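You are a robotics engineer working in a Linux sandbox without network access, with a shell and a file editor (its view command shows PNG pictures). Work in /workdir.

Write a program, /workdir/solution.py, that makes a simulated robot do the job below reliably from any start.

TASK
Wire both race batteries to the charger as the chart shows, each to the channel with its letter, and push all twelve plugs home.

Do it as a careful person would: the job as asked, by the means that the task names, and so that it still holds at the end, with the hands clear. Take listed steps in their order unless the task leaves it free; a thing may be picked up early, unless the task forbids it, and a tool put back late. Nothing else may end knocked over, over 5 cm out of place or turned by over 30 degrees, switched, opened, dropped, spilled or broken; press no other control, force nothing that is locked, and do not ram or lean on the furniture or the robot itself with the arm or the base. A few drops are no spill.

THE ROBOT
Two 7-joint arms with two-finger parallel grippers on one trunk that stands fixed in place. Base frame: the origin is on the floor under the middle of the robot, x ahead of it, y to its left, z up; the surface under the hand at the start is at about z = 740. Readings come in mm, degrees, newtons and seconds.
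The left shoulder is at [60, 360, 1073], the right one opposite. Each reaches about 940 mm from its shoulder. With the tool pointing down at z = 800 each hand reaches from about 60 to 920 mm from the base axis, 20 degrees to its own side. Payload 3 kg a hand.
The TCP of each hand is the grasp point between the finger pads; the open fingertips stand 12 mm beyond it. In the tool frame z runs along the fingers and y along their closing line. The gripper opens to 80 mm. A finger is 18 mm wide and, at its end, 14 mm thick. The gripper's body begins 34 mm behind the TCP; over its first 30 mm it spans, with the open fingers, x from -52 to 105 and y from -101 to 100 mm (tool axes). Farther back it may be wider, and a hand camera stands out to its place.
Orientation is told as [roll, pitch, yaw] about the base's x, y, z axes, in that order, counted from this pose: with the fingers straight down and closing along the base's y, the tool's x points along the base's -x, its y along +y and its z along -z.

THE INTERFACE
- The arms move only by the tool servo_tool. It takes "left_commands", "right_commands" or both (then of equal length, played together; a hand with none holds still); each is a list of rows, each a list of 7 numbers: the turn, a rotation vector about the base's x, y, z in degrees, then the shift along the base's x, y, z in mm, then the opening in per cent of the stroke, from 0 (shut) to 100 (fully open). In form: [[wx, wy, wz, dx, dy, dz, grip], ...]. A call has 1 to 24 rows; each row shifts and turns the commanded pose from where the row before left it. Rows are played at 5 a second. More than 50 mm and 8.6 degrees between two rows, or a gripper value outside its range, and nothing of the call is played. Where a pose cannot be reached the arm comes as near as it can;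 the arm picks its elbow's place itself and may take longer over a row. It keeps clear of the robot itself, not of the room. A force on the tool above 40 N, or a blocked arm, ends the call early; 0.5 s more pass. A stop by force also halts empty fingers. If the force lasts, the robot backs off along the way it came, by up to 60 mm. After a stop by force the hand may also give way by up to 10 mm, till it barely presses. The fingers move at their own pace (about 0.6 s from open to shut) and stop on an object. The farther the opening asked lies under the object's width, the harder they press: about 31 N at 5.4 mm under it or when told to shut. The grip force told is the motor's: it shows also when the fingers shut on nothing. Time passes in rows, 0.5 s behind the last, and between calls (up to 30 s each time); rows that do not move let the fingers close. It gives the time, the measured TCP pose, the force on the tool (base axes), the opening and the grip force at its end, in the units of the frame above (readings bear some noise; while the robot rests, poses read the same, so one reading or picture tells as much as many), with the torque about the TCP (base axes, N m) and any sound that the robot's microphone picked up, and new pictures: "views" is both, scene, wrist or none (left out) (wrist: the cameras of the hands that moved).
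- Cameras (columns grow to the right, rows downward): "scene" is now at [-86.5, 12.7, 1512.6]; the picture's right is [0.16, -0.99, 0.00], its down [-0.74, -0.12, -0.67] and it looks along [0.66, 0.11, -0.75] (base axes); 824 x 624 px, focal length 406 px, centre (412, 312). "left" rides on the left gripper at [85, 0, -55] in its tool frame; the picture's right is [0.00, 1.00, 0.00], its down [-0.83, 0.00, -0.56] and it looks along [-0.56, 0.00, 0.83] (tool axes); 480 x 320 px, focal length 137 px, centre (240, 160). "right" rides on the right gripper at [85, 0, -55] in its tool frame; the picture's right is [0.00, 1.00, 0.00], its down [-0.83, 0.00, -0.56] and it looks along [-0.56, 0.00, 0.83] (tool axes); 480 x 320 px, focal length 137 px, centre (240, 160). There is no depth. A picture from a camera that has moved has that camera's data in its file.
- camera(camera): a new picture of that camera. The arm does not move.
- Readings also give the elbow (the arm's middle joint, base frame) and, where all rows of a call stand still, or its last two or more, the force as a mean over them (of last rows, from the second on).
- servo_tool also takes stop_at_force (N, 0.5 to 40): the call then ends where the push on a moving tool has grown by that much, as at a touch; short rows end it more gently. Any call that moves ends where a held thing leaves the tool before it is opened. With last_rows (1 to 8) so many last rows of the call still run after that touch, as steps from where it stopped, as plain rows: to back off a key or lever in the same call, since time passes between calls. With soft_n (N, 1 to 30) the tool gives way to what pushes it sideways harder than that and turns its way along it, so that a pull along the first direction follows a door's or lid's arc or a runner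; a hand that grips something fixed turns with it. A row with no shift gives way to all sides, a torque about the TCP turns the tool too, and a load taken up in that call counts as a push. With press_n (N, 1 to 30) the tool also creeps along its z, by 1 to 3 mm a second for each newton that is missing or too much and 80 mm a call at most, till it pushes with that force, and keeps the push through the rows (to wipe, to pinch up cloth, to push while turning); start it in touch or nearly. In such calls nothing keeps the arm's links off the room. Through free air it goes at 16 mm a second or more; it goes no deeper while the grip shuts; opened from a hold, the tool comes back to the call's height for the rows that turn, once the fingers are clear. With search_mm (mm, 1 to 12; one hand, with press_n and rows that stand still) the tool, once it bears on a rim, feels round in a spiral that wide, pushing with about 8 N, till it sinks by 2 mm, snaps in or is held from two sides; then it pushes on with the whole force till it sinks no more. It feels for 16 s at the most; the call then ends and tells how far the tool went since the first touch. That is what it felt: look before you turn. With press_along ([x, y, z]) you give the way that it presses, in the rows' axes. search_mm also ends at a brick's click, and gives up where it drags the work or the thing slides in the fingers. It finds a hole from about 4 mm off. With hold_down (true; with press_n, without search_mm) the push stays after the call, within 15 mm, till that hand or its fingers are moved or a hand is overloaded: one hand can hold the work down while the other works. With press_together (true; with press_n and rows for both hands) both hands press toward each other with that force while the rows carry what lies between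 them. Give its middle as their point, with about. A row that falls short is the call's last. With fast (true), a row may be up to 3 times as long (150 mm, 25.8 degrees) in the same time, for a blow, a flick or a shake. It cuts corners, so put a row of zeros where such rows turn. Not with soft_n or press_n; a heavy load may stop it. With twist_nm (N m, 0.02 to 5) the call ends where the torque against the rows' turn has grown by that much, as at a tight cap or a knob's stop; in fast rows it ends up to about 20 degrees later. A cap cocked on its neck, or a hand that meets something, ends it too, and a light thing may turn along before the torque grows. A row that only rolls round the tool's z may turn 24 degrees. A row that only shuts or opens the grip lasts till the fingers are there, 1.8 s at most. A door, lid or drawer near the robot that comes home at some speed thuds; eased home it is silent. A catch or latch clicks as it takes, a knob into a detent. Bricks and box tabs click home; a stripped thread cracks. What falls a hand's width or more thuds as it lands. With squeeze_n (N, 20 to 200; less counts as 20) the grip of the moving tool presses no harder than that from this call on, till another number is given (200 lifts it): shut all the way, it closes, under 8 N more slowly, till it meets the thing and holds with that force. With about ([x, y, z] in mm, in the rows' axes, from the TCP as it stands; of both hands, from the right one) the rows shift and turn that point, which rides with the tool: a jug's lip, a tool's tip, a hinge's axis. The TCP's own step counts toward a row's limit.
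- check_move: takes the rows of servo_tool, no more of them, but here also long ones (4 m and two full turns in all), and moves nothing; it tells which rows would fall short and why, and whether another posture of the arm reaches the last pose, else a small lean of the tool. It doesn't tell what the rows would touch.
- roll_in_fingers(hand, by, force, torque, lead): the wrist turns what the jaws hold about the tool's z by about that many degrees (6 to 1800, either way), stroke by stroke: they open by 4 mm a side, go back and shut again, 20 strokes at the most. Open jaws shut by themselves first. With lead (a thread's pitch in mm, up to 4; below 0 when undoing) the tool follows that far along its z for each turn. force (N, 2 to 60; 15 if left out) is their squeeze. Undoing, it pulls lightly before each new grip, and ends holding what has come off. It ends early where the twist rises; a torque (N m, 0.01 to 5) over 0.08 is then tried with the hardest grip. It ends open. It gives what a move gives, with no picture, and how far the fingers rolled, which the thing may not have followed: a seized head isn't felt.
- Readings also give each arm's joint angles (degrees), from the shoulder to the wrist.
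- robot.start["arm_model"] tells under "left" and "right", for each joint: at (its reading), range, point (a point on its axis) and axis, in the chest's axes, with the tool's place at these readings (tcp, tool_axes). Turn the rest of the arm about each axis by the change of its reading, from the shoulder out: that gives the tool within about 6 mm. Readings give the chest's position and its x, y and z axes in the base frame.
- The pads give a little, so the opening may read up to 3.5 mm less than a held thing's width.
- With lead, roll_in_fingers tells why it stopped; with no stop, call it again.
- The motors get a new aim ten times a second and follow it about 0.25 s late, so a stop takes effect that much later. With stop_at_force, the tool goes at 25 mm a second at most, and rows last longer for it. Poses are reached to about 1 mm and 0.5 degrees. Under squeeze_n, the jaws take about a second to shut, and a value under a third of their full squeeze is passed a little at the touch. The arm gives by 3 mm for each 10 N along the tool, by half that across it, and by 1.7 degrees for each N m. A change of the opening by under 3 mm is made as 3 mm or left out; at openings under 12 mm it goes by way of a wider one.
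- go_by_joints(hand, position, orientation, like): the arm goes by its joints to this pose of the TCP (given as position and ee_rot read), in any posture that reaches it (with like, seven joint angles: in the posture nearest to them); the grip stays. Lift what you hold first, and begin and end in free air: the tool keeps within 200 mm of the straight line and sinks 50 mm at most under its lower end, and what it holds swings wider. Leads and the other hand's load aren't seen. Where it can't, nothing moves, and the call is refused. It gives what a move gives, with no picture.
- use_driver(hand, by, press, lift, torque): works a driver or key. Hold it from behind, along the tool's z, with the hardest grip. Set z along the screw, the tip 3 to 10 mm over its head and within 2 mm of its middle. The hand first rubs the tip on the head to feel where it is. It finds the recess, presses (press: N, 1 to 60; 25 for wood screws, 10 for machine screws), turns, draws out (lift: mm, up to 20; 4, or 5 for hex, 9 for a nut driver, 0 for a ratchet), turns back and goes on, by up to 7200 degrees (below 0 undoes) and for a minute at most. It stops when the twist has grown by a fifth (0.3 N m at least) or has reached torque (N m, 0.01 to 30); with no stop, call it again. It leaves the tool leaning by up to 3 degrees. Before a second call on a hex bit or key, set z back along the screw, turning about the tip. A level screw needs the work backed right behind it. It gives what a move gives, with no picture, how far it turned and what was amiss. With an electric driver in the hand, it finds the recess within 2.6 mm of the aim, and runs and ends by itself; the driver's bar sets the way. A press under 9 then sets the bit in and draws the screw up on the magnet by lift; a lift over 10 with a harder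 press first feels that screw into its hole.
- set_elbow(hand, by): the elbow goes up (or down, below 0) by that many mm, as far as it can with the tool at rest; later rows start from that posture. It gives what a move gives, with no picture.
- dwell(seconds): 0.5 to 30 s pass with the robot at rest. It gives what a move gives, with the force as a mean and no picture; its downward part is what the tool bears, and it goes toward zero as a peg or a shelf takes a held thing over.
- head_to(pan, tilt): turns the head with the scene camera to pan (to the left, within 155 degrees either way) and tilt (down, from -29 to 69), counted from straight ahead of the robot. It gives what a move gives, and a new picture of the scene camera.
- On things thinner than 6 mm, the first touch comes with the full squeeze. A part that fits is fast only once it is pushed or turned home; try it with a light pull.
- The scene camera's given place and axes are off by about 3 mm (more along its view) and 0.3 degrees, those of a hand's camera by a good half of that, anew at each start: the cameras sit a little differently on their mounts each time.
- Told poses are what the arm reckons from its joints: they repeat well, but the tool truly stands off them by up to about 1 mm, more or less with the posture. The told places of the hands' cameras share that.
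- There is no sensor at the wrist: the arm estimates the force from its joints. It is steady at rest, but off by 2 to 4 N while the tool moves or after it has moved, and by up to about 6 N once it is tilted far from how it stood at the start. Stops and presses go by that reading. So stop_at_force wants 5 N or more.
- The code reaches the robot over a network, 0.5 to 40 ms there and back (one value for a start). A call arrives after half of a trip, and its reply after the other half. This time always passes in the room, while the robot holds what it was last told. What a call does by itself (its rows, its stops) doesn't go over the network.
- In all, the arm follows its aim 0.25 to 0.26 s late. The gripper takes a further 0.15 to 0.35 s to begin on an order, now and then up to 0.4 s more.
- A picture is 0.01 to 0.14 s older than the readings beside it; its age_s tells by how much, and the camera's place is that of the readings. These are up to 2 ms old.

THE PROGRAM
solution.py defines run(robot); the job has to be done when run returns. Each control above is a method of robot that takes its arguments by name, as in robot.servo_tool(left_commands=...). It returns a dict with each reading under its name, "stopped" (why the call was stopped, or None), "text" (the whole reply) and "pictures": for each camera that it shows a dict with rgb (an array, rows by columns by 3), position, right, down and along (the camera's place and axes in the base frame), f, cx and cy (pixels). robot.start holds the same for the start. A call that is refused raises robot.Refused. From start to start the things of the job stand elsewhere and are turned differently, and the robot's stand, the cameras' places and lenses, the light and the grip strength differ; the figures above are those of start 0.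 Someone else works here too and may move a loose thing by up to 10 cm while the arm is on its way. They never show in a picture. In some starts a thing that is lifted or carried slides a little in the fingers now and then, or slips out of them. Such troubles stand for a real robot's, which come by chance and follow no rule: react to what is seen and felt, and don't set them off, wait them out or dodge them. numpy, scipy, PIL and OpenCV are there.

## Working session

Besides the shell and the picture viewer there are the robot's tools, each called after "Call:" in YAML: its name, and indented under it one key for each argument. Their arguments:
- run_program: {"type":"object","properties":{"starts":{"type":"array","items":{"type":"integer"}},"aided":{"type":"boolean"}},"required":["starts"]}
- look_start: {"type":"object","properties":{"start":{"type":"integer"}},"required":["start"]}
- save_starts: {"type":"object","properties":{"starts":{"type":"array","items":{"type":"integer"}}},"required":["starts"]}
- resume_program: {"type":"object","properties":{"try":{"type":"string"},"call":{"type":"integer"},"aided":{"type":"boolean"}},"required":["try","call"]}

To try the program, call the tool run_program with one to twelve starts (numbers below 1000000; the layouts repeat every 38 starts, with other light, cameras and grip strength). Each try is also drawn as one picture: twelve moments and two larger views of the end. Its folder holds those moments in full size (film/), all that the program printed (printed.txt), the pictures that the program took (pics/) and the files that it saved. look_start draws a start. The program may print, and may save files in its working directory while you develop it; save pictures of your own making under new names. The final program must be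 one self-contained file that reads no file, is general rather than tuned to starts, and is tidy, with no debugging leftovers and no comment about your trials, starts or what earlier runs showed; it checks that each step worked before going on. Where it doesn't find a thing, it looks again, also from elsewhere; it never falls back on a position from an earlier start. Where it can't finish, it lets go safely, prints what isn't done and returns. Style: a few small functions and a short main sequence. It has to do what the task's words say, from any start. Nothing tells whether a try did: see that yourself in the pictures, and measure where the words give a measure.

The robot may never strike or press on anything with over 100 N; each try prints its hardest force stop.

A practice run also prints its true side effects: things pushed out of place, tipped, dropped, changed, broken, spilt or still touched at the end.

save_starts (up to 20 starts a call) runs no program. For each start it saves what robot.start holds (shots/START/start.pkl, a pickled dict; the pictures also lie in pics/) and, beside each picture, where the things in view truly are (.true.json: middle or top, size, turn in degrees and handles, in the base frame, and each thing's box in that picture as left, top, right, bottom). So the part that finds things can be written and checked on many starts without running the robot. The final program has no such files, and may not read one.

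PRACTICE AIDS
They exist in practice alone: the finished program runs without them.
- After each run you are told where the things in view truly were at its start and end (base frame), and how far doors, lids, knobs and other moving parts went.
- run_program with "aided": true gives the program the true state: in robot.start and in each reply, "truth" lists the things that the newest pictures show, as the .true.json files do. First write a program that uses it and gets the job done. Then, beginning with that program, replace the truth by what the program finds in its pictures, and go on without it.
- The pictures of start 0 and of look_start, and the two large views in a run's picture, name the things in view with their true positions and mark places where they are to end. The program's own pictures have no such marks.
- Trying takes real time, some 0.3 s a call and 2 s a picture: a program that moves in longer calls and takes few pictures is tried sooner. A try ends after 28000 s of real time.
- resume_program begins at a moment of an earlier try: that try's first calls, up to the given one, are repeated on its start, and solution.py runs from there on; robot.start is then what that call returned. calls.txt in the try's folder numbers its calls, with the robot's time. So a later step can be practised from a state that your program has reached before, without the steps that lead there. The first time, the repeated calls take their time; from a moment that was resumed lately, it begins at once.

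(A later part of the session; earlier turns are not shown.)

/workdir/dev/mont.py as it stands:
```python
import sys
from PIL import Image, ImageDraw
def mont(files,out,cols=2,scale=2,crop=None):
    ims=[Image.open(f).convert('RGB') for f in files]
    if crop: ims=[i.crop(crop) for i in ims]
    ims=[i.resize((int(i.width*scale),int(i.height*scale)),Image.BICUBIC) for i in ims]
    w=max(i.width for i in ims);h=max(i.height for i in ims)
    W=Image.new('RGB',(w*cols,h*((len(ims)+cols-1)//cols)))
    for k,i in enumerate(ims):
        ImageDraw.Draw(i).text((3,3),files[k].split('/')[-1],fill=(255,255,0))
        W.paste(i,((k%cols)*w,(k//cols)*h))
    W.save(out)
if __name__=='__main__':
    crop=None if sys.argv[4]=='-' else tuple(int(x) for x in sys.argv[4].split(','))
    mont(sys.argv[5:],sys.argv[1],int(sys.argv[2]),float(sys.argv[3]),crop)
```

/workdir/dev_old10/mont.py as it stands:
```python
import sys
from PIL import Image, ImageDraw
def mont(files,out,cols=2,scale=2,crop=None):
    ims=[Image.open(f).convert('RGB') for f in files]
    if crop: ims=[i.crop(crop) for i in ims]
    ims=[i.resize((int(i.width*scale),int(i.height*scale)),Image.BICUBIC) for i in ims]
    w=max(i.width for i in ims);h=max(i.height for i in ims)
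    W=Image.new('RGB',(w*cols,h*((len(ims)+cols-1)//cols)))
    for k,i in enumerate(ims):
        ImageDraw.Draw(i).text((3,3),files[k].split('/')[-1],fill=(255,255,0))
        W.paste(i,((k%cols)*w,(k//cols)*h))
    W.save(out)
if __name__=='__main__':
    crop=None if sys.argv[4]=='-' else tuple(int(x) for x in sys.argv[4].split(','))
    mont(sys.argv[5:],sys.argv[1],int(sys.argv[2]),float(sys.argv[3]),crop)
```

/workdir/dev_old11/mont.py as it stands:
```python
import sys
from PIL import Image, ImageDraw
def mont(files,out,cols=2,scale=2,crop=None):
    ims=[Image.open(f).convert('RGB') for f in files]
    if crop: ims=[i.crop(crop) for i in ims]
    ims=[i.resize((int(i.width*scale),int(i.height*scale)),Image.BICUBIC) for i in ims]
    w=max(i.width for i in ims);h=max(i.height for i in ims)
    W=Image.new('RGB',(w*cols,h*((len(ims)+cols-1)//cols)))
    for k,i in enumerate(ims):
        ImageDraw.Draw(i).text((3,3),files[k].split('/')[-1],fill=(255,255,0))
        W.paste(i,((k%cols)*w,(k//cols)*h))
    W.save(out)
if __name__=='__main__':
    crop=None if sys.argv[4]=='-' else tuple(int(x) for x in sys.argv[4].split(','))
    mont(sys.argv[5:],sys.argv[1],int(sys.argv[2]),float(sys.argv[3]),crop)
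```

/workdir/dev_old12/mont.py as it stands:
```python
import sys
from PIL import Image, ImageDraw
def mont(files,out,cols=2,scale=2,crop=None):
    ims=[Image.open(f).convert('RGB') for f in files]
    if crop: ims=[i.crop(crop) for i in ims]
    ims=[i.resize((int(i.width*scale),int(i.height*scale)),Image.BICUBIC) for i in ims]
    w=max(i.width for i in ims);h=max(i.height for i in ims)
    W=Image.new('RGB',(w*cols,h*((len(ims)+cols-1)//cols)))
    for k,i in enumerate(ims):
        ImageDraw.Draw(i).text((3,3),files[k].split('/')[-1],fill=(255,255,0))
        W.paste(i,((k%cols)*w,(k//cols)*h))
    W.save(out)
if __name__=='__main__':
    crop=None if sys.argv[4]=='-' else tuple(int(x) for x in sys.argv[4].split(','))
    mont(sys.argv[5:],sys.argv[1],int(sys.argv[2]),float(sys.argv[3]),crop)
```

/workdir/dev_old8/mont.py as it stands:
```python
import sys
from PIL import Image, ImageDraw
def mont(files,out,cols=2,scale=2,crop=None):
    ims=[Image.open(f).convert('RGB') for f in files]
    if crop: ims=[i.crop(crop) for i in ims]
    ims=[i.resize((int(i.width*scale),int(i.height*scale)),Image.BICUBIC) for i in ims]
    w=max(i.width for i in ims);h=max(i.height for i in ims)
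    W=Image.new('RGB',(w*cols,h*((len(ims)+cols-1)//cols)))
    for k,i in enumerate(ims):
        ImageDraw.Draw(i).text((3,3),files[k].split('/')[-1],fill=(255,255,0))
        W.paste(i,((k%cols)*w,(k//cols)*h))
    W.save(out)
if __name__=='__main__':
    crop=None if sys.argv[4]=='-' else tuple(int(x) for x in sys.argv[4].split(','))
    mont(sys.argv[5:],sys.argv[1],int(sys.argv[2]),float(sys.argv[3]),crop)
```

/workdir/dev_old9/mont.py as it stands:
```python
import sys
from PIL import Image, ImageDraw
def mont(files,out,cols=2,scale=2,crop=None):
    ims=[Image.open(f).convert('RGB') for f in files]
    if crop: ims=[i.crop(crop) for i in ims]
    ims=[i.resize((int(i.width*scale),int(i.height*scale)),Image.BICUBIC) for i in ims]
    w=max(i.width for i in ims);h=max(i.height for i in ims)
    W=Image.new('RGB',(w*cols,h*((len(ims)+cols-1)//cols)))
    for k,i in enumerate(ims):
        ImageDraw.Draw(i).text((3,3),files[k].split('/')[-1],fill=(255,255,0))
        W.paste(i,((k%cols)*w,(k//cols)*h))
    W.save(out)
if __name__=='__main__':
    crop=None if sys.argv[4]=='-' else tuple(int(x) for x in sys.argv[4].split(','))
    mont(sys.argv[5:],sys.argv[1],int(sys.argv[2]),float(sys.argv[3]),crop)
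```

View /workdir/v/m7.png

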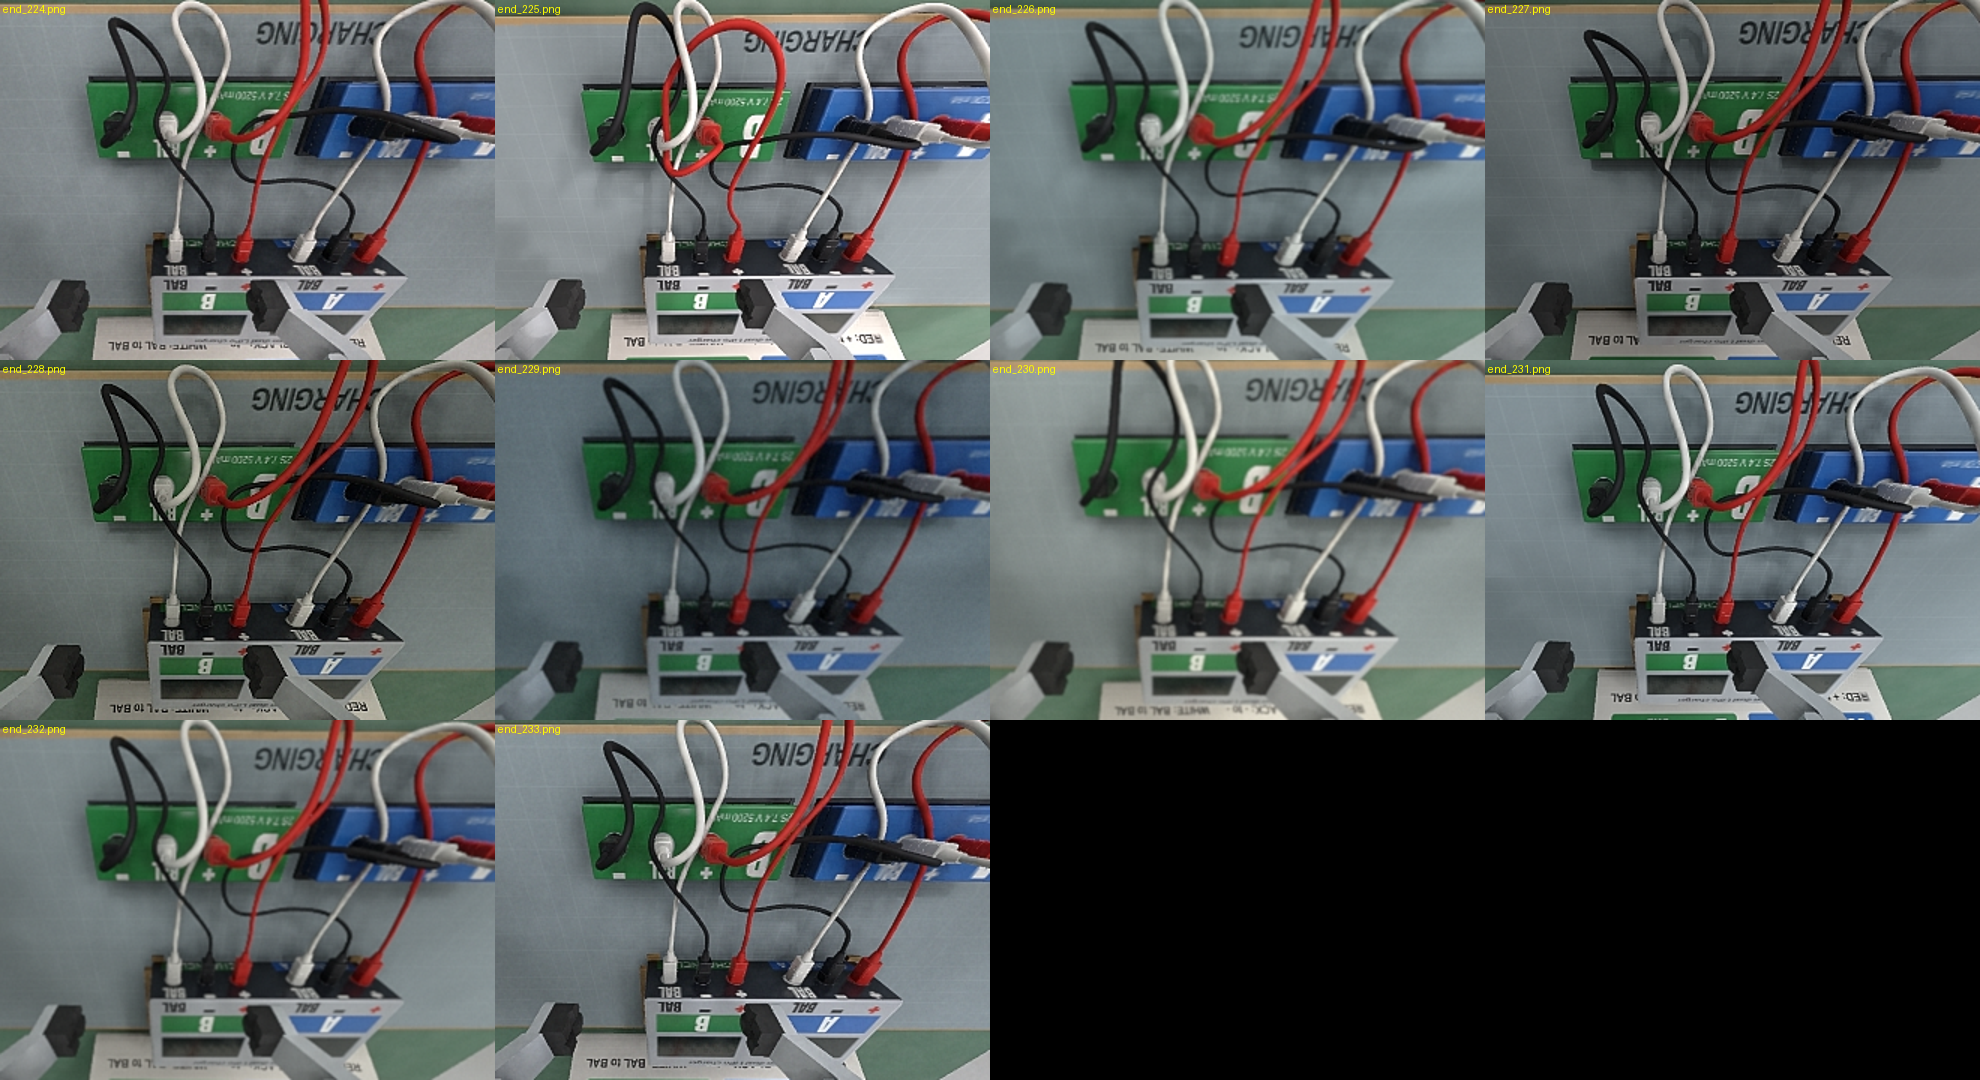

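```bash
cd /workdir; for s in 227 228; do ls runs/052_start$s/pics/*_right.png | sed 's/.*\///; s/_right.png//' | sort -n | tr '\n' ' '; echo; done; python3 - <<'E'
import glob,shutil
def L(s): return sorted(glob.glob(f'runs/052_start{s}/pics/*_right.png'),key=lambda f:int(f.split('/')[-1].split('_')[0]))
sel=[('225',f) for f in L(225) if f.split('/')[-1][:3] in('669','760','772')]+[('227',f) for f in L(227)[-8:-3]]+[('228',f) for f in L(228)[9:13]]
names=[]
for s,f in sel:
    n=f'v/{s}_'+f.split('/')[-1]; shutil.copy(f,n); names.append(n)
open('v/list.txt','w').write(' '.join(names))
E
python3 dev/mont.py v/m8.png 4 1.0 - $(cat v/list.txt)
```

```text
000 009 013 016 020 023 027 505 511 520 535 566 570 579 593 597 604 619 668 674 682 695 725 729 741 755 759 768 782 819 825 833 846 876 880 893 905 909 921 934 938 947 961 1001 
000 010 013 017 020 024 027 516 522 531 543 549 558 573 615 619 628 642 646 653 668 707 713 721 734 764 768 781 794 798 807 822 858 864 872 884 918 922 934 948 952 961 975 1012 
```

View /workdir/v/m8.png

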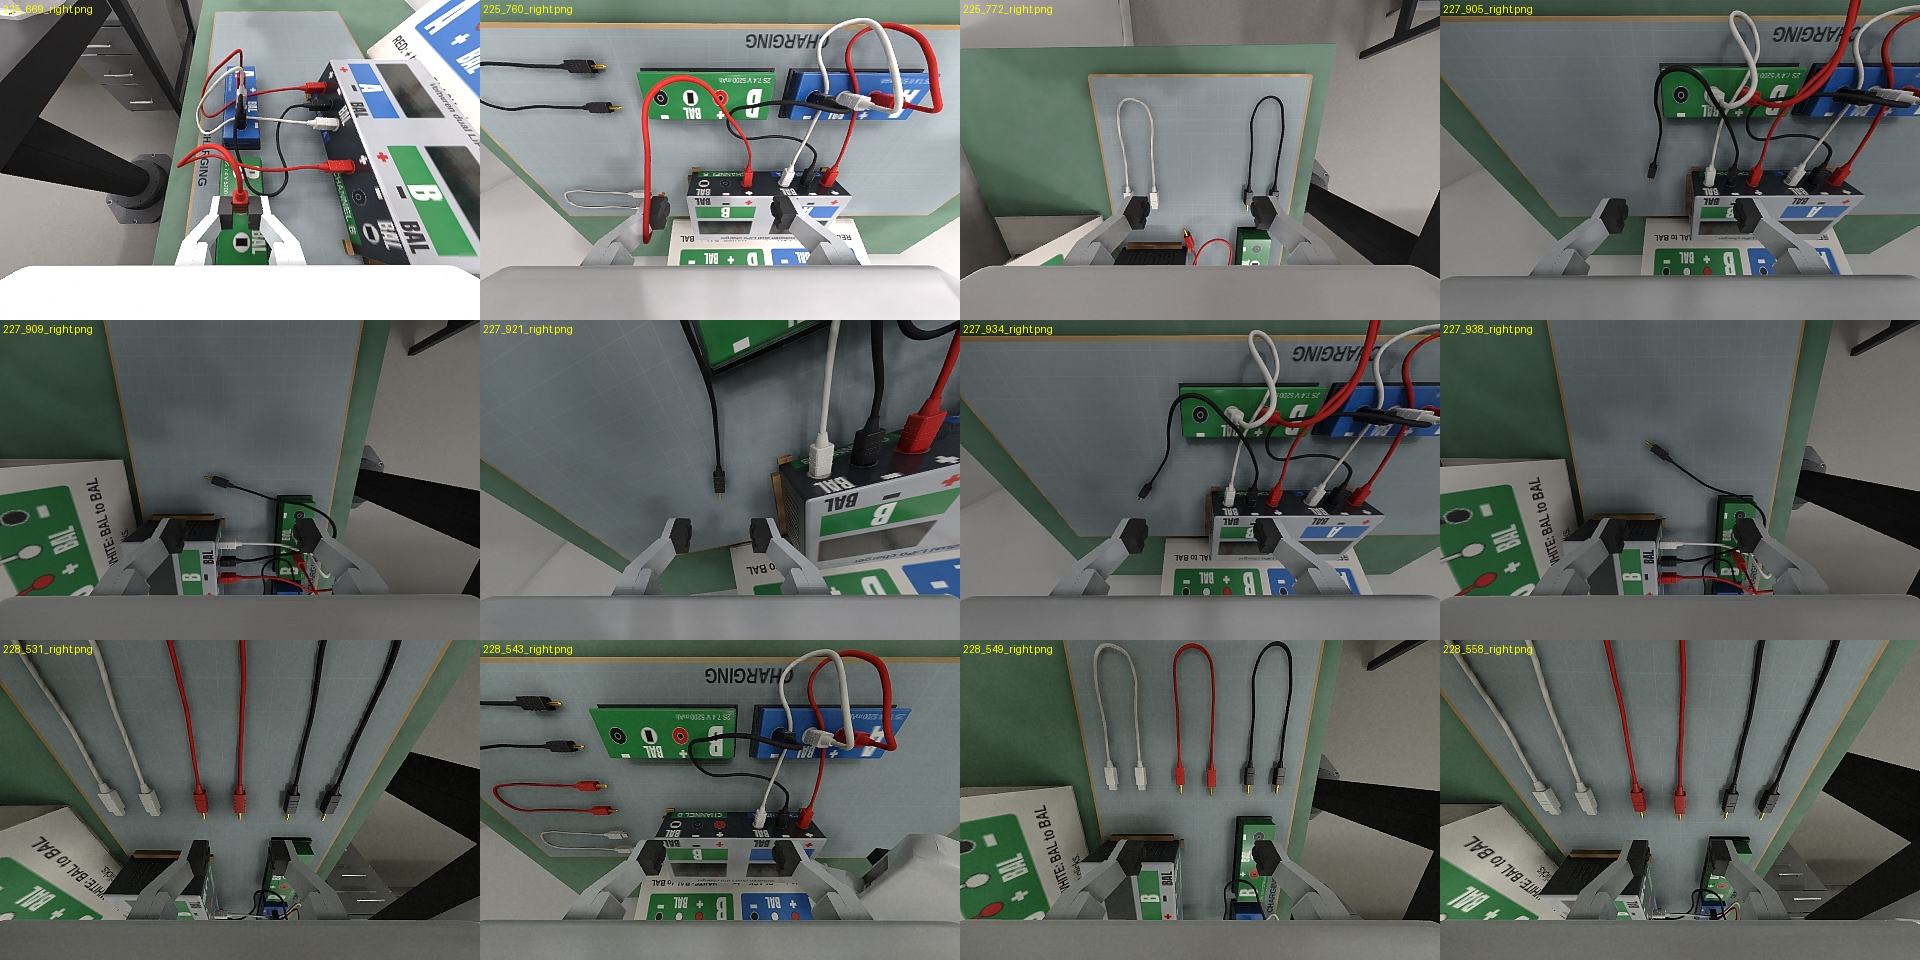

